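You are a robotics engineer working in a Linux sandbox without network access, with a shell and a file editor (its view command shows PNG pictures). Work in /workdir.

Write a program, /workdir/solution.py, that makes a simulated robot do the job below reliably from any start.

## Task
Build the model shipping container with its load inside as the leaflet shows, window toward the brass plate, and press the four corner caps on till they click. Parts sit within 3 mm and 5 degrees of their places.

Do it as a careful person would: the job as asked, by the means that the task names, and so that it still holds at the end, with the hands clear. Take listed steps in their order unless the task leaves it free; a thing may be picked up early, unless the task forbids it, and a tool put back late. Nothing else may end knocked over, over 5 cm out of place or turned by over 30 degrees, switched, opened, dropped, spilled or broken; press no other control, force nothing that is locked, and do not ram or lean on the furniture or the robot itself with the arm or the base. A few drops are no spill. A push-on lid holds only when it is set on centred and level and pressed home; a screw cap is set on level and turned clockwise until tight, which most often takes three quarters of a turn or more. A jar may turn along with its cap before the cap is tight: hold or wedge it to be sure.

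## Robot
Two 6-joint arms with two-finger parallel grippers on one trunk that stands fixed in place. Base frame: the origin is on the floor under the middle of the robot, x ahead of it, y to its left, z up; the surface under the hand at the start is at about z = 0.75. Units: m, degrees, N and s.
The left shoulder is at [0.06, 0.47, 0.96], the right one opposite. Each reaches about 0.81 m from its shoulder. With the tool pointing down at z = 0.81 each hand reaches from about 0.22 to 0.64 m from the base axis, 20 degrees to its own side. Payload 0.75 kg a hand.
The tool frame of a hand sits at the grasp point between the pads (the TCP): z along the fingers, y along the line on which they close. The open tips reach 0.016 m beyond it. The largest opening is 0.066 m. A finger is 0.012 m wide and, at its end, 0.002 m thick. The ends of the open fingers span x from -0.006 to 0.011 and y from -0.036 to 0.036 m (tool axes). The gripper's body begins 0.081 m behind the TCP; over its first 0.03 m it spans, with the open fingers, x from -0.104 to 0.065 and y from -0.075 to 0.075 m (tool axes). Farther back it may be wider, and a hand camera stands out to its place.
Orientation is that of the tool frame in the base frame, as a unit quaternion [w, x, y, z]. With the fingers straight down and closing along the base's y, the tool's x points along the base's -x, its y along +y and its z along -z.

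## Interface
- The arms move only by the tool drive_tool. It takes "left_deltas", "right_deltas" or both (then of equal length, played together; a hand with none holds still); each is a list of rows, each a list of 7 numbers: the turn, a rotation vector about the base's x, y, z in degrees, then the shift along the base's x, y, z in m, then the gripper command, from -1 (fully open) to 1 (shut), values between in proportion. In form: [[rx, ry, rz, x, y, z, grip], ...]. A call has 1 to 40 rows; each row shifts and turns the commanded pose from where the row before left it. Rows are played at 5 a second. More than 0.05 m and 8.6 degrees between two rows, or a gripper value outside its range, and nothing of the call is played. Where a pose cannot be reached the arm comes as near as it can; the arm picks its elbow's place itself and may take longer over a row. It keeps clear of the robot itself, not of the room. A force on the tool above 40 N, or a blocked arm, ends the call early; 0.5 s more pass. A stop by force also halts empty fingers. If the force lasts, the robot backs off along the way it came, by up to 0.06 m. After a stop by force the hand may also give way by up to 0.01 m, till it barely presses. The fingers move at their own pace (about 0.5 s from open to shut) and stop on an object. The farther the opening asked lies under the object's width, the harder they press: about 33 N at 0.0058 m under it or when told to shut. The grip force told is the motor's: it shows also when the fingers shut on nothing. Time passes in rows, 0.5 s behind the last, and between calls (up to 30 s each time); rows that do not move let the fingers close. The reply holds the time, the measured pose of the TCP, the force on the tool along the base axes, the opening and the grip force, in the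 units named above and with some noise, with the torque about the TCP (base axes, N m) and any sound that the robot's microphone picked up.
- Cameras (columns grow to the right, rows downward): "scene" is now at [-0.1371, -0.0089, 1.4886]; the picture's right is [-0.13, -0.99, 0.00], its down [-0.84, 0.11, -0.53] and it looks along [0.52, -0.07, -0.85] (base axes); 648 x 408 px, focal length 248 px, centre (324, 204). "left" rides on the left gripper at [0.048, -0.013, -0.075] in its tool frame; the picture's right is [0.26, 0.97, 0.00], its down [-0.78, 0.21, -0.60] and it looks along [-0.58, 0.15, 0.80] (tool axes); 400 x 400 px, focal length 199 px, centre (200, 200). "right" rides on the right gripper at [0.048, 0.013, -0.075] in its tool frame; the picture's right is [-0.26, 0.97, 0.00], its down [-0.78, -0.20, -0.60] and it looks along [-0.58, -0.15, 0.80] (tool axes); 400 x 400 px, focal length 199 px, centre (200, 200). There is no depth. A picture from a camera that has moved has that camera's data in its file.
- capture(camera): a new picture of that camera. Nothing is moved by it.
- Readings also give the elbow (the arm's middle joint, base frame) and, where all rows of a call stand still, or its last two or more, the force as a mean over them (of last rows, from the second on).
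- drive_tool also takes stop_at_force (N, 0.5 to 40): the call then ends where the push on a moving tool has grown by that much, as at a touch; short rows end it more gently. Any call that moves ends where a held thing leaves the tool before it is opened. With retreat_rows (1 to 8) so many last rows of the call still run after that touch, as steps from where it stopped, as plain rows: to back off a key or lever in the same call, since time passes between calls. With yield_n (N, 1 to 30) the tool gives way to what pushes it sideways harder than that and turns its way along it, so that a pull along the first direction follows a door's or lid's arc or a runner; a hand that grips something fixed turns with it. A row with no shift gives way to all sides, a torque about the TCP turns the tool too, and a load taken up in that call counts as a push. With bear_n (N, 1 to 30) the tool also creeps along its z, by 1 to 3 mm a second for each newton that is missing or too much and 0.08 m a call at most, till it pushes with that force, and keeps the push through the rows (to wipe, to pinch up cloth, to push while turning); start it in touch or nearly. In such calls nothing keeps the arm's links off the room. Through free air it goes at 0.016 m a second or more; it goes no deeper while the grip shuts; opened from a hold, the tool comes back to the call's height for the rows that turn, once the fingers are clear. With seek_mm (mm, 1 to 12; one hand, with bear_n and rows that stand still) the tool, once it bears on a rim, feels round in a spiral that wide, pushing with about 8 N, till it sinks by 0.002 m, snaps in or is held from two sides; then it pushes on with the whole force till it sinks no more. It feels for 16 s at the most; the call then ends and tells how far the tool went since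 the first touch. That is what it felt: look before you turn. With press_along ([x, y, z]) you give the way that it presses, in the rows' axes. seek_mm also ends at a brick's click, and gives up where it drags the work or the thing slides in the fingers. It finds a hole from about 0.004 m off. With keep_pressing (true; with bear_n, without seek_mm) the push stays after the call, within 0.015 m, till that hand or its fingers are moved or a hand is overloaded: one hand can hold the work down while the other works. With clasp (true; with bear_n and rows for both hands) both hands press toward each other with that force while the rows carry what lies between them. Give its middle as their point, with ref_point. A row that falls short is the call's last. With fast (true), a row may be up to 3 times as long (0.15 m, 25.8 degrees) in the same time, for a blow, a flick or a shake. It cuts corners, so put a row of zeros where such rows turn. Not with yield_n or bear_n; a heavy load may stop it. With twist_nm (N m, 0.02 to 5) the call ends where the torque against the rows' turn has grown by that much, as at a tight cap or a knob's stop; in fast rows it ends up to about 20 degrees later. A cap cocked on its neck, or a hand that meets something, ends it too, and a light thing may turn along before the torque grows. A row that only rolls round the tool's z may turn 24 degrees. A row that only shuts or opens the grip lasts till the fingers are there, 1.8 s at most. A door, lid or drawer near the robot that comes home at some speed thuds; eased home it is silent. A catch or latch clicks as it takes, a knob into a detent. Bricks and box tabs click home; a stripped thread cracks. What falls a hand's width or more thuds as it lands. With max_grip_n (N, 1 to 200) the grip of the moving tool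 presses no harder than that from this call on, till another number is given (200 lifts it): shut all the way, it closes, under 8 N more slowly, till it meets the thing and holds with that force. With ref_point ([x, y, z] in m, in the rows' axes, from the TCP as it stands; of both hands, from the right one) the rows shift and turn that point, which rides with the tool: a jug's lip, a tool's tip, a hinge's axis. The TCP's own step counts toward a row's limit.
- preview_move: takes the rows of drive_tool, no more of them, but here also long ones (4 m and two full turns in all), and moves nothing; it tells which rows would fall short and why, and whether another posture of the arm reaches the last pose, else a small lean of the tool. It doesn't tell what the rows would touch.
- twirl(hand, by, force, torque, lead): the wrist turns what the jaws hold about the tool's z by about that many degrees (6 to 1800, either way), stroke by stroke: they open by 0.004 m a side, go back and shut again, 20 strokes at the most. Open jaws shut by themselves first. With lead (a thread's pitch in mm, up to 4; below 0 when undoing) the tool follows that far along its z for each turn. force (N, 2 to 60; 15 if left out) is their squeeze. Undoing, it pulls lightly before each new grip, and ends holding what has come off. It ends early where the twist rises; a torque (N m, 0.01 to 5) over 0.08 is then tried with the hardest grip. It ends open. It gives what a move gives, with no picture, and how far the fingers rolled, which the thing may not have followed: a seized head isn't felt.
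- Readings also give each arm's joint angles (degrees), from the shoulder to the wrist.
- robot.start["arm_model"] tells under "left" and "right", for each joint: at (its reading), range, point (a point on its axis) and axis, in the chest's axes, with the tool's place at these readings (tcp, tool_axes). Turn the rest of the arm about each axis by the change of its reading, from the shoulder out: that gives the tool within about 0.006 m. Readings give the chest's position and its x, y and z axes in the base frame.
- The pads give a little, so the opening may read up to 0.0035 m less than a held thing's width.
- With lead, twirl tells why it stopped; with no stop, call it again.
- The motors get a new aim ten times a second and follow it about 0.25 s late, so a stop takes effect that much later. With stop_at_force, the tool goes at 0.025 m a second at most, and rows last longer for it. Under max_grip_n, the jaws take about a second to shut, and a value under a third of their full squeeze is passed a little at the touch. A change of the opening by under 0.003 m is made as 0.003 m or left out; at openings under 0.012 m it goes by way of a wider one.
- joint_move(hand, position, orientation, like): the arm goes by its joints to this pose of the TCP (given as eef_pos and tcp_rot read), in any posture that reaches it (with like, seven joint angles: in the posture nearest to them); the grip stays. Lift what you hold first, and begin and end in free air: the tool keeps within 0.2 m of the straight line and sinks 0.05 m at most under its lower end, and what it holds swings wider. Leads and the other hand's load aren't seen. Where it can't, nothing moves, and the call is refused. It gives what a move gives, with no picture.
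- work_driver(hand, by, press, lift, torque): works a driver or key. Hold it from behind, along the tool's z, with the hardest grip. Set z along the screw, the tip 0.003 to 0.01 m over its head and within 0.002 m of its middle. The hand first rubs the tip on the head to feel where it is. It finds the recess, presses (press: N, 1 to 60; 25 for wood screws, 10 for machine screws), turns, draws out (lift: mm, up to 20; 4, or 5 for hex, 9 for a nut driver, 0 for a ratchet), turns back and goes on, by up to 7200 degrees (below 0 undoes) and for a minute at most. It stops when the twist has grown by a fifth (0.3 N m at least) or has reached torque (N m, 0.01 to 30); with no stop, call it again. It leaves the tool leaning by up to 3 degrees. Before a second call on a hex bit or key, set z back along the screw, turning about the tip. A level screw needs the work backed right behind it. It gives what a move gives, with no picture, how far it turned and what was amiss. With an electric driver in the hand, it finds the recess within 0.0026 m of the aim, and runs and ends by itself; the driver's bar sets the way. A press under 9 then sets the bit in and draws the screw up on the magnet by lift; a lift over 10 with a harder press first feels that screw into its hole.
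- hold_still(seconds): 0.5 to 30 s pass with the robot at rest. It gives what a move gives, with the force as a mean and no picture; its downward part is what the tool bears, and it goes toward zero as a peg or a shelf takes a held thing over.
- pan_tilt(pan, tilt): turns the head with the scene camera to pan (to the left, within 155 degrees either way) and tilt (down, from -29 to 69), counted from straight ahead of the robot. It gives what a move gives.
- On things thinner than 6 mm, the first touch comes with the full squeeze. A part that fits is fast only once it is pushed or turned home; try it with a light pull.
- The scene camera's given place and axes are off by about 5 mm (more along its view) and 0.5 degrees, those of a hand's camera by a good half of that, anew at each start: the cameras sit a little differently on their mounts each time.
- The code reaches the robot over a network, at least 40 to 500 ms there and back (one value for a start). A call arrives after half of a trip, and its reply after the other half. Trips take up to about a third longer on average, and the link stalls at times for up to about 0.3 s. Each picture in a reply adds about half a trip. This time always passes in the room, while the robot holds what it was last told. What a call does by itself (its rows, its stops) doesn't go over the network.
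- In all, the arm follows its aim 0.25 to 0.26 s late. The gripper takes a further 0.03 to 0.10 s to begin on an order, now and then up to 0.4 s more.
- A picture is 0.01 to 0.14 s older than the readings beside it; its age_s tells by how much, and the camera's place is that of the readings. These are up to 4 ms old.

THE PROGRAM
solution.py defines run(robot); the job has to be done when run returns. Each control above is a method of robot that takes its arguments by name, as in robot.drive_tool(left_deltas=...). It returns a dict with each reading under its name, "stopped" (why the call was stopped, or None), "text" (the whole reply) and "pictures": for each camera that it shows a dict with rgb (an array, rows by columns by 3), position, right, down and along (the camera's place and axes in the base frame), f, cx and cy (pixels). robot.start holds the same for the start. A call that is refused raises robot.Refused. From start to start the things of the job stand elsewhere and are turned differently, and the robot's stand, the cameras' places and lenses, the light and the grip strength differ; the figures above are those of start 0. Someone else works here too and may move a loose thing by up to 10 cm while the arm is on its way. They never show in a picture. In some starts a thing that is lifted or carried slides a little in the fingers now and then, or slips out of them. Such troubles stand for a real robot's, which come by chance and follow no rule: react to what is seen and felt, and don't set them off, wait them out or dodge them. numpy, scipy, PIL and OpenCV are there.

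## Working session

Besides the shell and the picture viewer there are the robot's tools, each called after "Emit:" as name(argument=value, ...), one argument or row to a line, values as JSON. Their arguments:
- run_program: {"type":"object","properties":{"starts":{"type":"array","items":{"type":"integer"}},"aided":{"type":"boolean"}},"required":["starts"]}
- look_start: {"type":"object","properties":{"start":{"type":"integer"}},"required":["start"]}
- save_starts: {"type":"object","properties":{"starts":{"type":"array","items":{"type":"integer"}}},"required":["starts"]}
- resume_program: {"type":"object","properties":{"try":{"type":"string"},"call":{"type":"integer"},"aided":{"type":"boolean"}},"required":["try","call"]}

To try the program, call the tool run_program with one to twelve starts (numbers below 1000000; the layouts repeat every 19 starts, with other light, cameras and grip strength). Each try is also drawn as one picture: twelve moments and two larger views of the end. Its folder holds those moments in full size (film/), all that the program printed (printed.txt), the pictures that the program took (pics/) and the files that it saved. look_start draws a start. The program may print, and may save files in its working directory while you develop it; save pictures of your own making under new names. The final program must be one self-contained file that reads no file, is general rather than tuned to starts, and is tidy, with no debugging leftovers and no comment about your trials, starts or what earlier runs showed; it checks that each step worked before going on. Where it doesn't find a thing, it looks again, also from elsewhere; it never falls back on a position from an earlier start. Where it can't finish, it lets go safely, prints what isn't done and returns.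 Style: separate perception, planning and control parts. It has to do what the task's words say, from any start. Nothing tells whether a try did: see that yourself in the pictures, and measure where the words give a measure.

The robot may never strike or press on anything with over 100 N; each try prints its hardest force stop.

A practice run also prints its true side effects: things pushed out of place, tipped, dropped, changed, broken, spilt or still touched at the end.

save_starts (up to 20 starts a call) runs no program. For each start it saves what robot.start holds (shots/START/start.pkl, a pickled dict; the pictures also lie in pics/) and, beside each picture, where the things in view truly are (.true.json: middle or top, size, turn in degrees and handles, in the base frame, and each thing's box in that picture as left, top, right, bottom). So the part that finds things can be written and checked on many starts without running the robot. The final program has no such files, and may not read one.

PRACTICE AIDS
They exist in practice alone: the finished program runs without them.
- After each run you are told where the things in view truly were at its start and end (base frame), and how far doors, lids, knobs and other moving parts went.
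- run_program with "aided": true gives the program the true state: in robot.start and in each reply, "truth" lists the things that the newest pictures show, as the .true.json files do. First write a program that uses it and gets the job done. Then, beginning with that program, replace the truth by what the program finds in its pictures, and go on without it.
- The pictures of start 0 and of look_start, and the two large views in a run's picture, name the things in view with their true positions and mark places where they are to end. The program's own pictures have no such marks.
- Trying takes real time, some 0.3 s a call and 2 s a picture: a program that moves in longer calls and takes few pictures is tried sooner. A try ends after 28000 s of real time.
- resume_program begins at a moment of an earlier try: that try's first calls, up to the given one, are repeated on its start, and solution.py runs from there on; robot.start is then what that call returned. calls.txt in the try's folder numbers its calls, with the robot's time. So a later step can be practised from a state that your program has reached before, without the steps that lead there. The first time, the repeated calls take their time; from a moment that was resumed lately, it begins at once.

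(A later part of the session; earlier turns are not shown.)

```bash
cd /workdir && cat src/60_sight.py src/75_grasp.py
```

```text
# How far a held thing may creep or slide, as twists about the middle of the pads.
CREEP = np.array([0.3 * DEG, 1 * DEG, 0.3 * DEG, 0.6 * MM, 0.2 * MM, 0.6 * MM])
SLIDE = np.array([0.5 * DEG, 10 * DEG, 0.5 * DEG, 4 * MM, 0.2 * MM, 4 * MM])


def share_fitting(traces):
    """The share of the traces' points that lie on edges of their pictures, and how many points there are."""
    fits, sizes = np.array([(0, 3)] + [(trace.fit, len(trace.points)) for trace in traces if trace]).T
    return fits @ sizes / sizes.sum(), sizes.sum()


class Sight:
    """Brings pictures into the belief."""

    GOOD, CLEAR = 0.45, 0.62

    def __init__(self, belief):
        self.belief, self.whites, self.bar = belief, {}, self.GOOD

    @contextlib.contextmanager
    def being_strict(self):
        self.bar = self.CLEAR
        yield
        self.bar = self.GOOD

    def picture(self, data, hand=None):
        if hand:
            camera = hand.camera
        else:
            camera = self.belief.enter(Frame(None, camera_pose(data)), spread(0.6, 0.6, 5, 8))
        picture = Picture(data, camera, hand)
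        tints = self.whites.setdefault(hand, [])
        if len(tints) < 5 and picture.table_tint() is not None:
            tints.append(picture.table_tint())
        picture.white = np.median(tints, 0) if tints else np.array([-0.05, -0.15, -0.5])
        return picture

    def place(self, picture):
        """Brings the pose of an earlier picture up to date with what is known of the arm."""
        hand = picture.hand
        picture.mask_fingers()
        picture.pose = hand.parent.pose_at(picture.joints) @ hand.camera.local if hand else picture.camera.pose

    def refine(self, thing, pictures):
        """Fits one thing to these pictures. Gives the share of its visible edges that they show."""
        return share_fitting([self.observe(picture, [thing]).get(thing) for picture in pictures])[0]

    def traces(self, picture, things):
        picture.pose = picture.camera.pose
        near = [thing for thing in things if picture.covers(thing.middle[None], thing.shape.radius)[0]]
        bodies = self.belief.bodies(picture.hand)
        traces = [Trace(picture, thing, bodies) for thing in near]
        traces = [trace for trace in traces if len(trace.points) >= 6]
        if traces:
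            mark_crowded(traces)
        return traces

    def blur_of(self, trace):
        """By how many pixels the trace may be off."""
        doubt = self.belief.doubt(trace.thing, trace.picture.camera)
        return np.sqrt(np.percentile(((trace.rows @ doubt) * trace.rows).sum(1), 85))

    def absorb(self, picture, things, hints=()):
        """Updates the belief by those of the things that fit the picture. Gives the traces of all."""
        belief, traces = self.belief, []
        saved = belief.save()

        def measure(step):
            picture.pose = picture.camera.pose
            if step == 0:
                traces[:] = self.traces(picture, things)
            return [trace.measure((3.0, 2.5, 2.0, 1.5, 1.5)[step]) for trace in traces]

        belief.update(picture.camera, measure, 5, hints)
        picture.pose = picture.camera.pose
        poor = [trace for trace in traces if trace.fit < self.bar]
        if poor or not traces:
            belief.restore(saved)
            rest = [trace.thing for trace in traces if trace not in poor]
            return poor + (self.absorb(picture, rest, hints) if rest else [])
        return traces

    def seek(self, trace):
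        """Searches as far around a thing as it is in doubt, and absorbs it. A wide search is made several times."""
        thing, picture, blur, outcomes = trace.thing, trace.picture, self.blur_of(trace), []
        root = 1.2 * root_of(self.belief.doubt(thing, picture.camera))
        while len(outcomes) < (1 if blur < 6 else 4) and all(fit < 0.9 for fit, _, _ in outcomes):
            with self.belief.trial():
                picture.pose = picture.camera.pose
                place = anneal([picture], thing.kind, thing.pose, root, blur / 1.5, 150 if blur < 6 else 500)[0]
                traces = self.absorb(picture, [thing], [(thing, twist_between(thing.pose, place))])
                outcomes.append((share_fitting(traces)[0], traces, self.belief.save()))
        _, traces, state = max(outcomes, key=lambda outcome: outcome[0])
        self.belief.restore(state)
        return traces

    def reconsider(self, thing, pictures, axes, shift, margin):
        """Fits a thing to the pictures where it is thought to be, or shifted along the axes if that is better.

        The shift is a pair of twists: how far it may have gone, and how well a search tells where to.
        """
        belief, outcomes = self.belief, []
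        root = adjoint(inverse(thing.pose) @ axes) * shift[0]
        root = root_of(belief.doubt(thing, thing.parent) + root @ root.T)
        for gone in False, True:
            with belief.trial():
                if gone:
                    belief.put(thing, thing.parent, anneal(pictures, thing.kind, thing.pose, root, 6, 400)[0], 0 * shift[1])
                    belief.loosen(thing, shift[1], axes)
                fit = self.refine(thing, pictures)
                worth = fit + merit(pictures, thing.kind, thing.pose[None], 1.6, 200)[0]
                outcomes.append((worth - gone * margin, fit, belief.save()))
        note("reconsider", thing.kind.name, len(pictures), *[np.array(outcome[:2]) for outcome in outcomes])
        _, fit, state = max(outcomes, key=lambda outcome: outcome[0])
        belief.restore(state)
        return fit

    def take_some(self, picture, traces):
        """Absorbs the largest of the things, and those that go with it. Gives which these were, and their traces."""
        sure = [trace.thing for trace in traces if self.blur_of(trace) < 1.5]
        largest = max(traces, key=lambda trace: len(trace.points) * trace.thing.shape.radius)
        if largest.thing in sure:
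            return sure, self.absorb(picture, sure)
        base = largest.thing.parent if isinstance(largest.thing.parent, Thing) else largest.thing
        group = [trace for trace in traces if base is trace.thing or (base is trace.thing.parent and trace.thing.sure)]
        things = [trace.thing for trace in group]
        if len(group) < 2 or any(thing in sure for thing in things):
            return [largest.thing], self.seek(largest)
        twist = align(group, base, root_of(self.belief.doubt(base, picture.camera)))
        return things, self.absorb(picture, things, [(base, twist)])

    def observe(self, picture, things=None):
        """Absorbs a picture. Gives the trace of each thing that should show in it."""
        hand, done = picture.hand, {}
        picture.mask_fingers()
        if hand:
            now = hand.parent.joints, hand.opening
            self.belief.read(hand, picture.joints, picture.opening)
        traces = self.traces(picture, self.belief.things if things is None else things)
        while traces:
            taken, results = self.take_some(picture, traces)
            done.update({trace.thing: trace for trace in results})
            traces = self.traces(picture, [trace.thing for trace in traces if trace.thing not in taken])
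        if hand:
            self.belief.read(hand, *now)
        return done


def camera_pose(data):
    axes = np.array([data["right"], data["down"], data["along"]], float).T
    return pose(data["position"], Rotation.from_matrix(axes).as_matrix())


# ======================================================================================
# Planning: grips, and how a part gets to its place
# ======================================================================================

class Grip:
    """A way to hold a part: closing along the y of a frame on it, leaning about that axis, more or less deep."""

    def __init__(self, frame, width, lean, shallow):
        matrix = rot(Y * lean) @ DOWN
        self.frame, self.width, self.tool = frame, width, frame @ pose(-matrix @ (PADS + Z * shallow), matrix)
        self.cost = 0.5 * (min(abs(lean), 50 * DEG) / (25 * DEG)) ** 2 + shallow / (4 * MM)


def grips_for(kind, upward=1.0):
    """The grips worth trying on a part whose axis points so much upward: across it, and if it lies, also endwise."""
    heights, leans = [kind.grip_height], np.arange(-42, 43, 7) if upward > 0.7 else np.arange(-174, 181, 6)
    if upward < -0.7:
        heights = [kind.height - kind.grip_height]
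    if upward <= 0.7 and abs(heights[0] - kind.height / 2) > 4 * MM:
        heights.append(kind.height / 2)
    frames = [(pose(Z * height), kind.width) for height in heights]
    if abs(upward) <= 0.7 and kind.height < 52 * MM:
        frames += [(pose(kind.shape.middle, rot(X * sign * np.pi / 2)), kind.height) for sign in (-1, 1)]
    return [Grip(frame, width, lean * DEG, shallow * MM)
            for frame, width in frames for lean in leans for shallow in (0, 2.5)]


class Prod(Grip):
    """A way to hold the end of one finger squarely before the +y face of a post, the tool tipped away from it."""

    GAP, OPENING = 4 * MM, 14 * MM

    def __init__(self, lean, side):
        super().__init__(pose((0, POST.width / 2 + self.GAP, POST.grip_height)), 0, lean, 0)
        self.end = pose((3 * MM, -side * (self.OPENING / 2 + 2.5 * MM), 16 * MM))
        matrix = rot(Y * lean) @ rot(X * -22 * DEG) @ DOWN * (side, side, 1)
        self.tool = self.frame @ pose(matrix=matrix) @ inverse(self.end)


class Station:
    """A pose where a part is taken up or put down, and the turns of the part that are all the same there.

    depth: how far the part slides in. play: how far it may be off, along its x and y, and still go in.
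    """

    def __init__(self, local, turns, depth=0.0, play=(2 * MM, 0.7 * MM)):
        self.local, self.turns, self.depth, self.play = local, turns, depth, np.array(play)
        self.lift = max(depth, 8 * MM) + 16 * MM

    @property
    def place(self):
        return self.local

    @property
    def home(self):
        return self.local

    @property
    def mouth(self):
        return shifted(self.place, Z * self.depth)


class Touch:
    """How a hand meets a part at a station: by which grip, with the part turned how, opened how wide."""

    def __init__(self, hand, grip, turn_about, opening, station):
        self.hand, self.grip, self.turn, self.opening, self.station = hand, grip, turn_about, opening, station

    def tool(self, place):
        return place @ self.turn @ self.grip.tool


def way_up(tools):
    """The direction nearest to straight up in which open fingers pass along a part."""
    up = Z - tools[..., :3, 1] * tools[..., 2:3, 1]
    return up / norm(up, -1)[..., None].clip(1e-6)


class Planner:
    """Finds grips that suit both ends of a move, by way of free spots if there is none."""

    CLEAR = 40 * MM
    RELAY = 4.0

    def __init__(self, space):
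        self.space, self.belief, self.least_gap = space, space.belief, 1 * MM

    def rate(self, hand, grips, station, skip, roughly=False):
        """The cost of each of these equally wide grips at the station, with the best turn and opening for it."""
        tools = station.place @ station.turns[:, None] @ np.array([grip.tool for grip in grips])
        costs = np.where((tools[..., 2, 2] < -0.55) & (np.abs(tools[..., 2, 1]) < 0.6), 0.0, np.inf)
        open_ = np.isfinite(costs)
        tools, lifted = tools[open_], tools[open_]
        lifted[:, 2, 3] += station.lift
        joints = hand.joints_for(tools)
        cost = strain(joints) + strain(hand.joints_for(lifted)) + 0.1 * joints[:, 5] ** 2
        cost += 0.3 * (1 + tools[:, 2, 2]) + 3 * tools[:, 2, 1] ** 2
        cost += 4 * np.maximum(tools[:, 1, 2] * hand.parent.chain.side, 0) ** 2 * isinstance(station, Seat)
        openings = np.minimum(np.maximum(grips[0].width + np.array([14, 6]) * MM, (22 * MM, 14 * MM)), WIDEST)
        wide, left = np.zeros(len(tools), int), np.flatnonzero(np.isfinite(cost))
        steps = np.array([0] if roughly else [0, 0.2, 0.5, 1]) * max(station.lift, self.CLEAR)
        passing = np.repeat(tools[left, None], len(steps), 1)
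        passing[..., :3, 3] += way_up(tools[left])[:, None] * steps[:, None]
        extras = []
        for opening in openings[int(roughly or isinstance(station, Seat)):]:
            gaps = self.space.gaps(passing.reshape(-1, 4, 4), hand_balls(hand, opening), skip)
            gaps = gaps.reshape(-1, len(steps)).min(1)
            extras.append(np.where(gaps > self.least_gap, np.maximum(1 - gaps / (5 * MM), 0) * 1.5, np.inf))
        extras = np.array(extras) + np.array([0, 0.7])[:len(extras), None]
        cost[left] += extras.min(0)
        wide[left] = extras.argmin(0) + 2 - len(extras)
        costs[open_], widths = cost, np.zeros(costs.shape)
        widths[open_] = openings[wide]
        return costs.min(0), [Touch(hand, grips[index], station.turns[best], widths[best, index], station)
                              for index, best in enumerate(costs.argmin(0))]

    def table(self, thing, grips, station, roughly=False):
        """The costs and touches of all grips of both hands at a station."""
        rated = [self.rate(hand, list(alike), station, [thing], roughly) for hand in self.belief.hands.values()
                 for _, alike in itertools.groupby(grips, lambda grip: grip.width)]
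        return np.concatenate([costs for costs, _ in rated]), [touch for _, touches in rated for touch in touches]

    def spots(self, thing, handy):
        """Free level spots to put a part down, well apart from each other; if handy, a few near its own arm."""
        area = Finder.AREA[::7].copy()
        area[:, 2] = ground(self.belief, area, thing)
        reach = min(thing.shape.radius, 45 * MM) + 14 * MM
        ring = np.array([rot(Z * angle)[:, 0] * reach for angle in np.arange(8) * np.pi / 4])
        level = np.all([ground(self.belief, area + step, thing) == area[:, 2] for step in ring], 0)
        area = area[level & (self.belief.table_room(area) > reach + 25 * MM) & (area[:, 0] < 0.58)]
        room = np.full(len(area), 0.1)
        for body in self.belief.things + self.belief.fixtures:
            if body is not thing and getattr(body, "kind", None) is not BOARD:
                room = np.minimum(room, body.solid.distance(apply(inverse(body.pose), area + Z * 8 * MM)))
        chosen, far = [], np.abs(norm((area - Chain(side_of(thing)).shoulder)[:, :2], 1) - 0.38)
        for index in np.argsort(handy * 0.4 * far - room):
            if room[index] > reach and all(norm(area[index] - other) > 0.06 for other in chosen):
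                chosen.append(area[index])
        return chosen[:4 if handy else 24]

    def stopovers(self, thing, upward=1.0):
        """Stations on free spots, each with an extra cost. A part that is let go askew rights itself."""
        kind, tipping = thing.kind, np.arctan2(thing.kind.width, thing.kind.height)
        stances, turns, yaws = [(0, 3 * (kind in WALLS))], kind.turns, np.arange(0, 360 / (kind.folds or 360), 22.5)
        if upward <= 0.7:
            shares = np.array([-0.5, -0.25, 0, 0.25, 0.5])
            stances = [(share * tipping, abs(share)) for share in shares] + [(np.pi, 0)] * int(upward < -0.7)
            stances += [(sign * np.pi / 2 + share * (np.pi / 2 - tipping), abs(share))
                        for sign in (-1, 1) for share in (shares if upward < -0.7 else [0])]
            turns, yaws = kind.turns[np.abs(kind.turns[:, 1, 1]) > 0.999], np.arange(0, 180, 30)
        return [(Station(flat_pose(*spot, yaw * DEG) @ kind.resting(rot(Y * angle)), turns), 3 * extra)
                for spot in self.spots(thing, upward <= 0.7) for yaw in yaws for angle, extra in stances]

    def plan(self, thing, start, goal, variety):
        """The touches at both ends of the next move of a part toward the goal; tighter ones if need be.

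        The variety is how much chance adds to the costs, so that a move that failed is not merely repeated.
        """
        try:
            for self.least_gap in 1 * MM, -1 * MM:
                touches = self.next_move(thing, start, goal, variety)
                if touches:
                    return touches
        finally:
            self.least_gap = 1 * MM
        raise Trouble(f"no grip brings the {thing.kind.name} to its place")

    def next_move(self, thing, start, goal, variety):
        grips = grips_for(thing.kind, start.place[2, 2])
        own = np.tile([grip.cost for grip in grips], 2) + RANDOM.uniform(0, variety, 2 * len(grips))
        (first, takes), (last, leaves) = self.table(thing, grips, start), self.table(thing, grips, goal)
        best = np.argmin(first + own + last)
        direct = (first + own + last)[best]
        worth_a_detour = direct > 1.5 * self.RELAY + variety and np.isfinite(first).any()
        stations, checked = self.stopovers(thing, start.place[2, 2]) if worth_a_detour else [], {}
        costs = np.array([self.table(thing, grips, station, True)[0] + extra for station, extra in stations])
        while stations:
            onward = (costs + own + last).min(1) + self.RELAY
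            for _ in range(2):
                onward = np.minimum(onward, (costs + own + (costs + onward[:, None]).min(0)).min(1) + self.RELAY)
            totals = first + own + costs + onward[:, None]
            index, choice = np.unravel_index(totals.argmin(), totals.shape)
            if totals.min() >= direct:
                break
            if index in checked:
                note("plan by a stopover", totals.min(), direct, checked[index][choice].station.place[:3, 2:].T)
                return takes[choice], checked[index][choice]
            exact, checked[index] = self.table(thing, grips, stations[index][0])
            costs[index] = exact + stations[index][1]
        note("plan direct", direct)
        return (takes[best], leaves[best]) if np.isfinite(direct) else None

    def best_turn(self, thing, station):
        """The turn in which the hand that holds a part best brings it to the station, or None if it cannot."""
        hand = thing.parent
        places = np.array([shifted(station.place, Z * station.lift * share) for share in (0, 0.5, 1)])
        tools = places @ station.turns[:, None] @ inverse(thing.local)
        gaps = self.space.gaps(tools.reshape(-1, 4, 4), hand_balls(hand, hand.opening + 4 * MM), [thing])
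        gaps = gaps.reshape(-1, 3).min(1)
        costs = strain(hand.joints_for(tools), 4 * DEG).max(1) + np.maximum(1 - gaps / (2 * MM), 0)
        costs += np.where(gaps > -2 * MM, 2.0 * (np.arange(len(gaps)) > 0), np.inf)
        return station.turns[costs.argmin()] if np.isfinite(costs.min()) else None

    def prod(self, seat):
        """The best touch for pushing on one of the outer faces of the post in a seat."""
        grips = [Prod(lean * DEG, side) for lean in range(-42, 43, 7) for side in (-1, 1)]
        outward = np.array([step for step in POST.turns if step[2, 2] > 0 and step[:3, 1] @ seat.local[:3, 3] > 0])
        costs, touches = self.table(seat.part, grips, Station(seat.home, outward))
        if np.isinf(costs).all():
            raise Trouble("no hand gets at the post")
        return touches[np.argmin(costs + [touch.grip.cost for touch in touches])]

    def anywhere(self, thing):
        """Stations to get rid of a held part: upright if that can be, and else the way it hangs in the fingers."""
        yield from [] if thing.kind in WALLS else [station for station, _ in self.stopovers(thing)]
        hanging = thing.kind.resting(DOWN @ thing.local[:3, :3])
        for spot, yaw in itertools.product(self.spots(thing, True), (0, 45, -45)):
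            yield Station(flat_pose(*spot, yaw * DEG) @ hanging, thing.kind.turns[:1])
```

```bash
cd /workdir && cat src/95_job.py dev_tail.py; cat tmp/h3.py tmp/h5.py tmp/h1.py tmp/h6.py
```

```text
# ======================================================================================
# The job
# ======================================================================================

class Job:
    """Works through the leaflet."""

    ROUNDS, TROUBLES, FAILURES = 16, 5, 3

    def __init__(self, robot):
        self.belief = Belief()
        self.link, space = Link(robot, self.belief), Space(self.belief)
        self.arms = {hand: Arm(self.link, space, hand) for hand in self.belief.hands.values()}
        self.scout, self.planner = Scout(self.link, space, self.arms), Planner(space)
        self.fitter, self.steps, self.stand = Fitter(self.scout, self.planner), [], np.zeros(3)

    @property
    def seats(self):
        return [seat for step in self.steps for seat in step]

    def open_seats(self, kind=None):
        return [seat for seat in self.seats if not seat.part and kind in (None, seat.kind)]

    def spare_parts(self, kind):
        return [thing for thing in self.belief.all(kind) if all(thing is not seat.part for seat in self.seats)]

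    def draw_plinth_near(self):
        """Slides the plinth to where both arms reach all of it, unless it still stands there."""
        if norm(self.scout.plinth.middle - self.stand) < 20 * MM:
            return
        for _ in range(8):
            pull = Slider(self.belief, self.scout.plinth, self.open_seats()).choose(self.planner)
            if pull is None:
                break
            try:
                self.fitter.pull(*pull)
            except Trouble as trouble:
                print(f"While sliding the plinth, {trouble}.")
            self.scout.locate_plinth(pull[0].hand)
        self.stand = self.scout.plinth.middle

    def choose_part(self, seat):
        """The part for a seat: one that lies on the plinth and is in the way, or else the handiest."""
        parts, back = self.spare_parts(seat.kind), inverse(seat.plinth.pose)
        there = [part for part in parts if (np.abs(apply(back, part.middle)) < PLINTH.shape.high)[:2].all()]
        paired = [part for part, other in pair_up(parts, self.open_seats(seat.kind)) if other is seat]
        return (there + paired + parts)[0]

    def advance(self, thing, seat, troubles):
        """Moves a part to its seat, or a stage nearer to it, unless it has fallen into one."""
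        depth = 20 * MM if thing.kind in WALLS else 0
        for near in [near for near in self.scout.finder.seats if not near.part and near.meets(thing)]:
            self.belief.reframe(thing, min(thing.kind.turns, key=lambda step: norm(thing.pose @ step - near.place)))
            seat, depth = near, max((near.mouth - thing.pose)[2, 3], 0)
            if self.link.clicked if thing.kind is CAP else near.takes(thing, 1 + 0.15 * troubles):
                self.fitter.accept(thing, near)
                return
        take, leave = self.planner.plan(thing, Station(thing.pose, thing.kind.turns, depth), seat, 0.7 * troubles)
        note("move", thing.kind.name, take.hand.name, thing.middle, tilt_of(thing.pose) / DEG, leave.station is seat)
        if self.fitter.take(thing, take, leave):
            eyes = self.fitter.deliver(thing, leave.station, leave.opening)
            if leave.station is seat and thing.kind is CAP:
                self.belief.put(thing, seat.plinth, seat.place, spread(1, 1, 0.5, 0.5))
                self.fitter.accept(thing, seat)
            elif leave.station is seat:
                self.fitter.verify(thing, seat, eyes)

    def recover(self, seat):
        """After trouble: frees the hands, measures the model anew, and looks for what was lost."""
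        lost = self.fitter.free_hands()
        with contextlib.suppress(Trouble):
            self.scout.locate_plinth(self.scout.hand_for(seat.place[:3, 3]))
        for kind, spot in lost:
            with contextlib.suppress(Trouble):
                self.scout.search(kind, spot)

    def fill(self, seat):
        """Tries to bring a part into a seat, each time a little differently."""
        troubles = 0
        for _ in range(self.ROUNDS):
            try:
                self.draw_plinth_near()
                if not self.spare_parts(seat.kind) and not self.scout.search(seat.kind):
                    print(f"A {seat.kind.name} is nowhere to be seen.")
                    return
                thing = self.choose_part(seat)
                if thing.sure:
                    self.advance(thing, seat, troubles)
                else:
                    self.scout.refind(thing)
            except Trouble as trouble:
                print(f"Trouble: {trouble}.")
                troubles += 1
                self.recover(seat)
            if seat.part or troubles == self.TROUBLES:
                return

    def review(self):
        """While the model is open, looks again at its parts that the latest pictures did not bear out."""
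        for seat in self.seats if self.open_seats(ROOF) else []:
            if seat.part and seat.part.missed > 2:
                thing, seat.part = seat.part, None
                thing.sure = False
                try:
                    self.fitter.verify(thing, seat, [])
                except Trouble as trouble:
                    print(f"Trouble: {trouble}.")

    def square_posts(self):
        """The walls may have twisted the posts on their rods."""
        for seat in [seat for seat in self.seats if seat.kind is POST]:
            for _ in range(2):
                try:
                    self.fitter.square(seat)
                    break
                except Trouble as trouble:
                    print(f"Trouble: {trouble}.")
                    self.recover(seat)

    def prepare(self):
        self.scout.survey()
        self.steps = leaflet(self.scout.plinth)

    def build(self):
        """Fills the seats in their order. One that fails is tried again after the others of its step."""
        failed = []
        for _ in range(2 * len(self.seats)):
            self.scout.finder.seats = next((step for step in self.steps if not all(seat.part for seat in step)), [])
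            seat = min((seat for seat in self.scout.finder.seats if not seat.part), key=failed.count, default=None)
            if seat is None or len(failed) == self.FAILURES:
                return
            if seat.kind is ROOF:
                self.square_posts()
            self.fill(seat)
            failed += [] if seat.part else [seat]
            self.review()

    def finish(self):
        """Takes the hands clear and tells what is not done."""
        self.fitter.free_hands()
        for hand in self.arms:
            with contextlib.suppress(Trouble):
                self.scout.clear(hand)
        left = [seat.kind.name for seat in self.open_seats()] if self.steps else ["everything"]
        print("Not done: " + ", ".join(left) + "." if left else "The container is built.")


def run(robot):
    job = Job(robot)
    try:
        job.prepare()
        job.build()
    except Trouble as trouble:
        print(f"Giving up: {trouble}.")
    job.finish()


# ---------------------------------------------------------------- development recorder (not in the final program)
import os, pickle, time, sys, traceback, types
cv2.setNumThreads(1)
RESUME = None
STOP_AFTER = None
DEV = types.SimpleNamespace(calls=0, pics=0, clock=0.0, log=None, stream=None, snaps=0, job=None, draw=True)
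_G = globals()


def _fmt(v):
    if isinstance(v, np.ndarray):
        return np.array2string(v, precision=3 if np.abs(v).max(initial=0) < 0.8 else 2, suppress_small=True, max_line_width=300).replace('\n', '')
    if isinstance(v, (float, np.floating)):
        return '%.3f' % v
    return str(v)


def note(*items):
    if DEV.log:
        DEV.log.write('c%d p%d t%.0f  ' % (DEV.calls, DEV.pics, DEV.clock) + ' '.join(map(_fmt, items)) + '\n'); DEV.log.flush()


_print = print
def print(*a):
    note('PRINT', *a); _print('c%d' % DEV.calls, *a)


def _named():
    out = {}
    for n, v in _G.items():
        if isinstance(v, (Kind, Shape, Fixture)) or (isinstance(v, type) and v.__module__ == Kind.__module__):
            out[n] = v
        if isinstance(v, Kind):
            for a in ('shape', 'solid', 'rack'):
                if hasattr(v, a): out[n + '.' + a] = getattr(v, a)
    return out


def dump(obj, path):
    ids = {id(v): n for n, v in _named().items()}
    class P(pickle.Pickler):
        def persistent_id(self, o):
            if isinstance(o, Recorder): return 'ROBOT'
            return ids.get(id(o))
    with open(path, 'wb') as f: P(f).dump(obj)


def undump(path, robot=None):
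    names = dict(_named(), ROBOT=robot)
    class U(pickle.Unpickler):
        def persistent_load(self, n): return names[n]
    return U(open(path, 'rb')).load()


class Recorder:
    def __init__(self, robot):
        self.robot, self.Refused, self.start = robot, robot.Refused, robot.start
    def __getattr__(self, control):
        def call(**kw):
            DEV.calls += 1
            try: r = getattr(self.robot, control)(**kw)
            except self.Refused as e:
                note('REFUSED', control, str(e)[:300]); raise
            DEV.clock = r.get('clock', DEV.clock)
            slim = {k: v for k, v in r.items() if k not in ('pictures', 'truth')}
            slim['pictures'] = {n: dict(p, rgb=cv2.imencode('.png', np.asarray(p['rgb'], np.uint8))[1]) for n, p in (r.get('pictures') or {}).items()}
            DEV.pics += len(slim['pictures'])
            if DEV.stream: pickle.dump((DEV.calls, control, kw, slim, r.get('truth')), DEV.stream); DEV.stream.flush()
            odd = [l for l in r['text'].splitlines() if not l.startswith(('left_', 'right_', 'clock', 'chest', 'head')) and control != 'capture']
            odd = [l for l in odd if 'joints allow' not in l and 'stops so far' not in l]
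            odd = [l for l in odd if l not in DEV.__dict__.setdefault('seen', {}) or any(w in l.lower() for w in ('click', 'thud', 'sound', 'stop', 'heard'))]
            for l in odd: DEV.seen[l] = 1
            if odd or r.get('stopped'): note('REPLY', control, r.get('stopped'), ' | '.join(odd)[:400])
            return r
        return call


def overlay(pic, traces, k=2):
    im = cv2.resize((255 * (pic.rgb / 255.) ** .7).astype(np.uint8), None, fx=k, fy=k, interpolation=cv2.INTER_CUBIC)
    for t in traces:
        t.locate()
        ok = np.abs(t.offsets) < .8 if hasattr(t, 'offsets') else np.ones(len(t.points), bool)
        for (x, y), o in zip((t.pixels + .5) * k - .5, ok):
            cv2.circle(im, (int(x * 16 + .5), int(y * 16 + .5)), 14, (255, 0, 255) if o and t.fit > .45 else (255, 0, 0) if t.fit > .45 else (255, 255, 0), -1, cv2.LINE_AA, 4)
    return im


_observe, _picture = Sight.observe, Sight.picture
def picture(self, data, hand=None):
    p = _picture(self, data, hand); p.number = DEV.pics; p.drawn = {}
    return p
def observe(self, pic, things=None):
    done = _observe(self, pic, things)
    if getattr(pic, 'number', -9) >= DEV.pics - 1:
        note('  saw', pic.hand.name[0] if pic.hand else 's', ' '.join('%s%s:%.2f/%d' % (t.kind.name[:5], '*' if isinstance(t.parent, Hand) else '', tr.fit, len(tr.points)) for t, tr in done.items() if len(done) < 3 or tr.fit < .6 or t.kind is PLINTH or t.parent), len(done))
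        pic.drawn.update(done)
        if DEV.draw:
            os.makedirs('ov', exist_ok=True)
            cv2.imwrite('ov/%03d.jpg' % pic.number, overlay(pic, [tr for t, tr in pic.drawn.items() if t in self.belief.things])[..., ::-1], [1, 88])
    return done
Sight.observe, Sight.picture = observe, picture


def snapshot(job):
    os.makedirs('snap', exist_ok=True)
    dump((job, DEV.calls, DEV.pics, RANDOM.bit_generator.state), 'snap/%04d.pkl' % DEV.calls)
    __import__('ctypes').CDLL('libc.so.6').malloc_trim(0)
    note('SNAP', DEV.calls, 'cpu', time.process_time())


_fill, _prepare = Job.fill, Job.prepare
def fill(self, seat):
    snapshot(self); note('=== FILL', seat.kind.name, seat.local[:3, 3], 'plinth', state_of(seat.plinth)[0])
    if STOP_AFTER is not None and sum(bool(s.part) for st in self.steps for s in st) >= STOP_AFTER: raise Trouble('dev stop')
    _fill(self, seat)
def prepare(self):
    _prepare(self)
    for h in self.belief.hands.values():
        note('calib', h.name, h.parent.errors[:6] / DEG, h.parent.errors[6:] / MM, 'mount', twist_between(CAMERA_MOUNT[h.name], h.camera.local) / spread(1, 1, 1, 1), 'sd', np.sqrt(np.diag(self.belief.cov)[h.camera.slot]) / spread(1, 1, 1, 1))
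Job.fill, Job.prepare = fill, prepare


def run(robot):
    DEV.log, DEV.stream = open('log.txt', 'w'), open('stream.pkl', 'wb')
    robot = Recorder(robot)
    pickle.dump((0, 'start', {}, {k: v for k, v in robot.start.items()}, None), DEV.stream)
    try:
        if RESUME:
            job, DEV.calls, DEV.pics, RANDOM.bit_generator.state = undump(RESUME, robot)
            if not hasattr(job.scout, 'usual'): job.scout.usual = {h: 0.85 for h in job.arms}
        else:
            job = Job(robot)
        DEV.job = job
        try:
            if not RESUME: job.prepare()
            job.build()
        except Trouble as trouble:
            print(f"Giving up: {trouble}.")
        job.finish()
    except Exception:
        print(traceback.format_exc()[-1500:])
    _print('calls', DEV.calls, 'pics', DEV.pics, 'clock', DEV.clock, 'cpu %.0f' % time.process_time())
"""pivot detection test: perturb the belief and see whether the watch finds the way back"""
import sys,re,glob; sys.path.insert(0,'/workdir')
from rp import *
m=load(sys.argv[1]); part=int(sys.argv[2])
logs=[]
m.note=lambda *a: logs.append(a)
def corners(th): return m.apply(th.pose,np.array([[s*th.shape.high[0],0,0] for s in(-1,1)]))
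for f in sorted(glob.glob('/workdir/tmp/w/*.pkl'))[part::2]:
    job,thing,eyes=m.undump(f); B=job.belief; S=job.scout
    S.snap=lambda h: S.sight.picture(job.link.lenses[h.name],h)
    saved=B.save(); before=thing.local; out=''
    try: S.watch(thing,eyes)
    except m.Trouble as t: print(f[-20:-4],thing.kind.name,t); continue
    r=[l for l in logs if l[0]=='reconsider'][-1]
    pads=m.pose(m.PADS); ref=corners(thing); tw=m.twist_between(m.inverse(before)@pads,m.inverse(thing.local)@pads)
    out+='%s %-10s %d  %.2f %.2f | %.2f %.2f  moved piv %5.1f x %5.1f z %5.1f ||'%(f[-14:-4],thing.kind.name,len(eyes),*r[3],*r[4],np.degrees(tw[1]),tw[3]*1e3,tw[5]*1e3)
    saved=B.save()
    for a in (-4.3,4.3):
        B.restore(saved); B.loosen(thing,m.CREEP,thing.parent.pose@pads)
        thing.local=pads@m.turn(m.Y*np.radians(a))@m.inverse(pads)@thing.local
        try: S.watch(thing,eyes)
        except m.Trouble as t: out+=' MOVED'; continue
        r=[l for l in logs if l[0]=='reconsider'][-1]; e=(corners(thing)-ref)*1e3
        out+='  gain %5.2f dz %5.1f %5.1f dx %4.1f%s'%(r[4][0]-r[3][0],*e[:,2],np.linalg.norm(e.mean(0)[:2]),' !!' if np.abs(e[:,2]).max()>2 else '   ')
    print(out,flush=True)
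"""predicted doubt for lookout choices"""
import sys,re,glob; sys.path.insert(0,'/workdir')
from rp import *
m=load('/workdir/solution.py'); MM=1e-3; Z=m.Z
m.Trace.match=lambda self,reach:(np.zeros(len(self.points)),np.ones(len(self.points))*.8)
def wishes(thing,mode):
    marks=thing.shape.marks[:,0]; points=m.apply(m.shifted(thing.pose,-8*MM*Z),marks); H=thing.shape.high[0]; n=thing.pose[:3,1]
    corner=(marks[:,2]<8*MM)&(np.abs(marks[:,0])>H-15*MM)
    if mode==0: chosen,facing=corner,None
    if mode==1: chosen,facing=corner,[n]
    if mode==2: chosen,facing=(np.abs(marks[:,0])>H-9.5*MM),[n]
    if mode==3: chosen,facing=corner,[3*n]
    if mode==4: chosen,facing=(np.abs(marks[:,0])>H-20*MM)&(marks[:,2]<45*MM),[2*n]
    points=points[chosen][::chosen.sum()//40+1]
    return points,facing
seen=set(); res={}
for f in sorted(glob.glob('/workdir/tmp/w/*.pkl')):
    job,thing,eyes=m.undump(f); B=job.belief; S=job.scout
    if (f[-11:-9],thing.kind.name) in seen or int(f[-11:-9])%2!=int(sys.argv[1]): continue
    seen.add((f[-11:-9],thing.kind.name)); h,o=eyes; saved=B.save(); j0=o.parent.joints; out='%s %-10s'%(f[-11:-4],thing.kind.name)
    for mode in range(5):
        B.restore(saved); B.read(o,job.arms[o].home,o.opening)
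        points,facing=wishes(thing,mode)
        j=S.viewer.choose(m.Picture(job.link.lenses[o.name],o.camera,o),points.mean(0),points,(0.09,0.13,0.17,0.22,0.28,0.35),facing=facing)
        B.read(o,j,o.opening); B.loosen(thing,m.SLIDE*(0,1,0,1,0,1),h.pose@m.pose(m.PADS)); B.loosen(S.plinth,m.spread(0,.3,.7,0))
        for e in eyes:
            p=S.sight.picture(job.link.lenses[e.name],e); S.sight.absorb(p,S.model()+[thing])
        D=B.doubt(thing,S.plinth); H=thing.shape.high[0]; sd=[]
        for s in -1,1:
            A=m.adjoint(m.pose((-s*H,0,0))); sd.append(np.sqrt(np.diag(A@D@A.T))[3:]*1e3)
        sd=np.max(sd,0); eye=m.apply(m.inverse(thing.pose),o.camera.pose[:3,3])
        out+=' | %4.0f %4.0f %3.0f: %.2f %.2f %.2f'%(*(eye*1e3),*sd)
    print(out,flush=True)
import sys; sys.path.insert(0,'/workdir')
from rp import *
m=load('/workdir/tmp/sol020.py')
job,*_=m.undump('/workdir/runs/020_start35/snap/0771.pkl')
seat=job.open_seats()[0]; thing=job.choose_part(seat)
print(thing.pose.round(3), thing.middle)
for b in job.belief.things+job.belief.fixtures:
    d=b.solid.distance(m.apply(m.inverse(b.pose),thing.middle[None]))[0]
    if d<.05: print(getattr(b,'kind',None) and b.kind.name, d*1000, b.pose[:3,3], np.degrees(m.yaw_of(b.pose)))
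P=job.planner
st=m.Station(thing.pose,thing.kind.turns,0)
grips=m.grips_for(thing.kind,st.place[2,2])
for P.least_gap in .001,-.001,-.003:
    first,takes=P.table(thing,grips,st); print(P.least_gap,np.isfinite(first).sum(),len(first),first.min())
print(len(P.stopovers(thing,-1)), P.spots(thing,True))
P.least_gap=.001
last,leaves=P.table(thing,grips,seat); n=len(grips)
print('seat left',np.isfinite(last[:n]).sum(),'right',np.isfinite(last[n:]).sum())
stations=P.stopovers(thing,-1)
costs=np.array([P.table(thing,grips,s,True)[0]+e for s,e in stations])
print('stations left',np.isfinite(costs[:,:n]).any(1).sum(),'right',np.isfinite(costs[:,n:]).any(1).sum(), 'onward',np.isfinite(costs+last).any(1).sum())
"""true and believed post twist at the last watch before each wall's first dip"""
import sys,re,glob; sys.path.insert(0,'/workdir')
from rp import *
m=load('/workdir/tmp/sol020.py')
for run in sorted(glob.glob('/workdir/runs/020_*')):
    name=run.split('/')[-1]; S=stream(name); L=open(run+'/log.txt').read().splitlines()
    dips=[(int(l.split()[0][1:]),l) for l in L if re.search(r' dip (short|long|win|door)',l)]
    files=sorted(glob.glob(f'/workdir/tmp/w/{name}_*.pkl')); done=set()
    for c,l in dips:
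        f=[f for f in files if int(f[-8:-4])<c][-1]
        if f in done: continue
        done.add(f); job,thing,eyes=m.undump(f); P=job.scout.plinth
        seat=[s for s in job.seats if s.kind is thing.kind][0]
        out='%s c%d %-10s'%(name[-2:],c,thing.kind.name)
        for g in seat.guides:
            best=None; Pt=None
            for cc,ctl,kw,r,t in S:
                if cc>c: break
                for x in t or []:
                    if 'plinth' in x['name']: Pt=x
                for x in t or []:
                    if 'post' in x['name'] and np.linalg.norm(np.array(x['centre'][:2])-g.part.pose[:2,3])<.012 and x['centre'][2]<.83: best=(x['yaw']-Pt['yaw']+45)%90-45,cc
            out+='  true %3.0f (c%d) bel %5.1f sd %.1f off %s'%(*best,np.degrees(m.yaw_of(g.part.local)),np.degrees(np.sqrt(job.belief.doubt(g.part,P)[2,2])),((g.part.local-g.local)[:2,3]*1e3).round(1))
        s=[x for x in L if x.startswith('c%d '%(c-1)) and 'settled' in x] or [x for x in L if 'settled' in x and int(x.split()[0][1:])<c][-1:]
        print(out,re.sub(r' +',' ',s[-1].split('settled')[1]))
```

```bash
cd /workdir && sed -n 1,110p src/78_slide.py; sed -n 100,172p src/70_space.py
```

```text
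# ======================================================================================
# Planning: the leaflet, and where the plinth has to stand for it
# ======================================================================================

class Seat(Station):
    """A station on the plinth for one part, in millimetres and degrees.

    guides: the seats whose parts make the recess or the slots for it.
    """

    def __init__(self, plinth, kind, x, y, z, depth, play=(0.9, 0.9), yaw=0, guides=()):
        super().__init__(flat_pose(x * MM, y * MM, z * MM, yaw * DEG), kind.turns, depth * MM, np.array(play) * MM)
        self.plinth, self.kind, self.guides, self.part = plinth, kind, guides, None

    @property
    def home(self):
        return self.plinth.pose @ self.local

    @property
    def place(self):
        """Where the part has to go, given where its guides have come to stand."""
        place, guides = self.local, [guide for guide in self.guides if guide.part]
        if len(guides) == len(self.guides) == 1:
            below = guides[0].part.local
            place = flat_pose(*below[:2, 3], place[2, 3], yaw_of(below))
        elif len(guides) == 2:
            first, second = (apply(guide.part.local, Z * POST.height + 7 * MM * np.round(
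                unit((self.local - guide.local)[:3, 3]) * 0.7)) for guide in guides)
            along = (second - first) * np.sign((second - first) @ place[:3, 0])
            place = flat_pose(*(first + second)[:2] / 2, place[2, 3], np.arctan2(along[1], along[0]))
        return self.plinth.pose @ place

    def meets(self, part):
        """Whether the part is of this seat's kind, and stands in it or at its mouth."""
        offset = part.middle - apply(self.place, part.shape.middle)
        return (part.kind is self.kind and tilt_of(part.pose) < 25 * DEG and norm(offset[:2]) < 10 * MM
                and -5 * MM < offset[2] < self.depth + 5 * MM)

    def takes(self, part, slack=1.0):
        """Whether the part sits here, well within what the task allows. Along a wall, the posts see to that."""
        error = twist_between(self.home, part.pose) * (1, 1, bool(self.kind.folds), self.kind not in WALLS, 1, 1)
        rise = (apply(inverse(self.home) @ part.pose, part.shape.corners) - part.shape.corners)[:, 2].max()
        note("seat", self.kind.name, error / spread(1, 1, 1, 1), rise / MM)
        turned = norm(error[:2] if self.kind is POST else error[:3])
        return turned < slack * 4.2 * DEG and max(norm(error[3:]), rise) < slack * 2.7 * MM


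def leaflet(plinth):
    """The steps of the leaflet. The plinth's x runs toward the door, and its -y toward the brass plate."""
    seat = functools.partial(Seat, plinth)
    pallets = [seat(PALLET, x, 0, 17.7, 5) for x in (-64, 0, 64)]
    load = [seat(kind, x, 0, 28.7, 5, guides=[pallet])
            for kind, x, pallet in zip((BIN, MARBLE, DRUM), (-64, 0, 64), pallets)]
    posts = [seat(POST, x, y, 22.7, 99) for x, y in RODS]

    def wall(kind, first, second):
        x, y = np.mean([RODS[first], RODS[second]], 0)
        return seat(kind, x, y, 22.7, 85, (1.1, 0.7), 90 if x else 0, [posts[first], posts[second]])

    return [pallets, load, [seat(BIN, -64, 0, 57.7, 4, guides=load[:1])], posts,
            [wall(SHORT_WALL, 0, 1), wall(LONG_WALL, 1, 3)], [wall(WINDOW, 0, 2), wall(DOOR, 2, 3)],
            [seat(ROOF, 0, 0, 108.2, 13.5)], [seat(CAP, x, y, 111.7, 10) for x, y in RODS]]


def state_of(plinth):
    return np.array([[*plinth.pose[:2, 3], yaw_of(plinth.pose)]])


def effort(side, seat, states):
    """Roughly what it costs that arm to reach over the seat, for each (x, y, yaw) of the plinth."""
    count, leans = seat.kind.folds or 8, np.arange(0, 43, 7) * DEG
    turns = np.exp(1j * (states[:, 2:] + yaw_of(seat.local) + np.arange(count) * 2 * np.pi / count))
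    shoulder = Chain(side).shoulder
    spots = (states[:, :2] - shoulder[:2]) @ (1, 1j) + np.exp(1j * states[:, 2]) * (seat.local[:2, 3] @ (1, 1j))
    flat = np.abs(spots[:, None, None] + 0.21 * turns[..., None] * np.sin(leans)).min(1)
    height = TABLE + seat.local[2, 3] + seat.lift + seat.kind.grip_height + 0.21 * np.cos(leans) - shoulder[2]
    stretch = np.maximum(np.hypot(flat, height) - 0.565, 0) / 0.025
    return np.minimum((0.5 * (leans / (25 * DEG)) ** 2 + 1.2 * stretch ** 2 + 9 * (stretch > 1.1)).min(1), 12)


def side_of(thing):
    return 1 if thing.middle[1] > -0.03 else -1


def pair_up(parts, seats):
    """Which of the parts of one kind should go to which seat, so that each arm has least to stretch."""
    costs = [[effort(side_of(part), seat, state_of(seat.plinth))[0] for seat in seats] for part in parts]
    return [(parts[row], seats[column]) for row, column in zip(*linear_sum_assignment(costs))]


def next_aim(kind, play, misses, doubt):
    """The twist from a station's mouth that is likeliest to fit, given those that did not and the filter's doubt."""
    if not misses:
        return np.zeros(6)
    half = kind.shape.high[:2] * bool(kind.folds)
    guesses = RANDOM.standard_t(3, (1500, 6)) * (0, 0, 0.25 * MM / max(half[0], 25 * MM), 0.6 * MM, 0.6 * MM, 0)
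    guesses[:, 3:5] += RANDOM.multivariate_normal((0, 0), doubt[3:5, 3:5], len(guesses), check_valid="ignore")

    def fit(aims):
        gaps = np.abs(aims[:, None] - guesses)
        return (gaps[..., 3:5] + gaps[..., 2:3] * half[::-1] < play).all(-1)

    aims = guesses[:300] * (1, 1, 0.5, 1, 1, 1)
    return aims[(fit(aims) @ np.prod(1 - 0.85 * fit(np.array(misses)), 0)).argmax()]


class Slider:
    """Plans pulls on the rods that bring the plinth to where both arms can work on it."""
            for level in levels:
                rises = [(joints, level - hand.pose_at(joints)[2, 3]) for joints in (first, last)]
                lifts = [self.raised(hand, joints, rise) if rise > 5 * MM else joints for joints, rise in rises]
                yield np.array([start, first, *lifts, last, goal])

    def route(self, hand, goal):
        """Joint angles between which the arm can go straight from where it is to the goal."""
        balls, best = self.balls(hand), (-np.inf, None)
        for stops in self.ways(hand, goal):
            if np.isfinite(strain(stops[norm(stops - stops[0], 1) > 0], 4 * DEG)).all():
                path = np.vstack([np.linspace(a, b, int(np.abs(b - a) @ (50, 50, 40, 20, 20, 10)) + 2)
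                                  for a, b in zip(stops, stops[1:])])
                tools = np.array([hand.pose_at(joints) for joints in path])
                gaps = self.gaps(tools, balls, hand=hand)
                gone = np.r_[0, np.cumsum(norm(np.diff(tools[:, :3, 3], axis=0), 1))]
                needed = np.minimum(gaps[0] + 0.15 * gone, gaps[-1] + 0.15 * (gone[-1] - gone)).clip(max=20 * MM)
                if gaps.min() > min(gaps[0], gaps[-1], 4 * MM) - 2 * MM:
                    best = max(best, ((gaps - needed).min(), stops[1:]), key=lambda item: item[0])
            if best[0] > -2 * MM:
                break
        if best[1] is None:
            raise Trouble("the way is not free")
        return best[1]


class Viewer:
    """Chooses where to hold a hand's camera."""

    def __init__(self, space):
        self.space, self.belief = space, space.belief
        tilts = [np.eye(3)] + [rot(rot(Z * angle)[:, 0] * tilt * DEG)
                               for tilt in (20, 38, 55) for angle in np.arange(8) * np.pi / 4]
        self.turns = np.array([pose(matrix=tilt @ rot(Z * angle) @ DOWN)
                               for tilt in tilts for angle in np.arange(12) * np.pi / 6])

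    def choose(self, sample, target, points, distances, earlier=(), facing=None, near=None, high=False):
        """The joints that best show the points, with the target at one of the distances ahead of the fingers.

        The sample is a picture of the hand's camera. A view is worth less the more it is like an earlier
        picture, the less it looks along the directions given as facing, and the farther the joints are from
        those given as near, or else from where they are. If high, the hand keeps above parts that are not known.
        """
        hand, balls = sample.hand, self.space.balls(sample.hand)
        tools = np.vstack([pose(target) @ self.turns @ pose((0.29 * distance - 26 * MM, 0, -distance))
                           for distance in distances])
        joints = hand.joints_for(tools)
        near, weights = (hand.parent.joints, (1, 1, 1, 0.7, 0.7, 0.5)) if near is None else (near, (0, 0, 0, 2, 0, 3))
        costs = 0.15 * strain(joints) + 0.1 * np.abs(joints - near) @ weights
        apart = (tools - self.belief.other(hand).pose)[:, 1] @ (0, 0, -WRIST_TO_TOOL, 1) * hand.parent.chain.side
        fit = np.isfinite(costs) & (apart > 0.12) & (lowest_points(tools, balls) > TABLE + high * 155 * MM)
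        tools, joints, costs = tools[fit], joints[fit], costs[fit]
        cameras = tools @ hand.camera.local
        rays = points - cameras[:, None, :3, 3]
        pixels = np.int32(sample.pixels(np.einsum("nji,npj->npi", cameras[:, :3, :3], rays))).clip(0, sample.size - 1)
        lengths = norm(rays, 2)
        worth = shrunk(sample.free, 15)[pixels[..., 1], pixels[..., 0]] * ((0.1 + min(distances)) / lengths).clip(max=1)
        if facing is not None:
            worth = worth * (0.25 + norm(rays @ np.transpose(facing), 2) / lengths)
        for picture in earlier:
            before = points - picture.pose[:3, 3]
            alike = np.exp(((rays * before).sum(2) / lengths / norm(before, 1) - 1) / 0.12)
            worth = worth * (1 - picture.shows(points) * (0.35 + 0.5 * alike))
        order = np.argsort(costs - worth.mean(1) / worth.mean(1).max(initial=1e-6))[:600]
        order = order[self.space.gaps(tools[order], balls, hand=hand) > 28 * MM][:40]
        if not len(order):
            raise Trouble("there is no place to look from")
        for body in self.belief.bodies(hand):
            back = inverse(body.pose)
            if norm(apply(back, target) - body.shape.middle) < 0.2 + body.shape.radius:
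                for index, eye in zip(order, apply(back, cameras[order, :3, 3])):
                    worth[index] *= ~body.solid.hides(eye, apply(back, points), -1.5 * MM)
        worth = worth[order].mean(1)
        return joints[order[np.argmin(costs[order] - worth / max(worth.max(), 1e-6))]]
```

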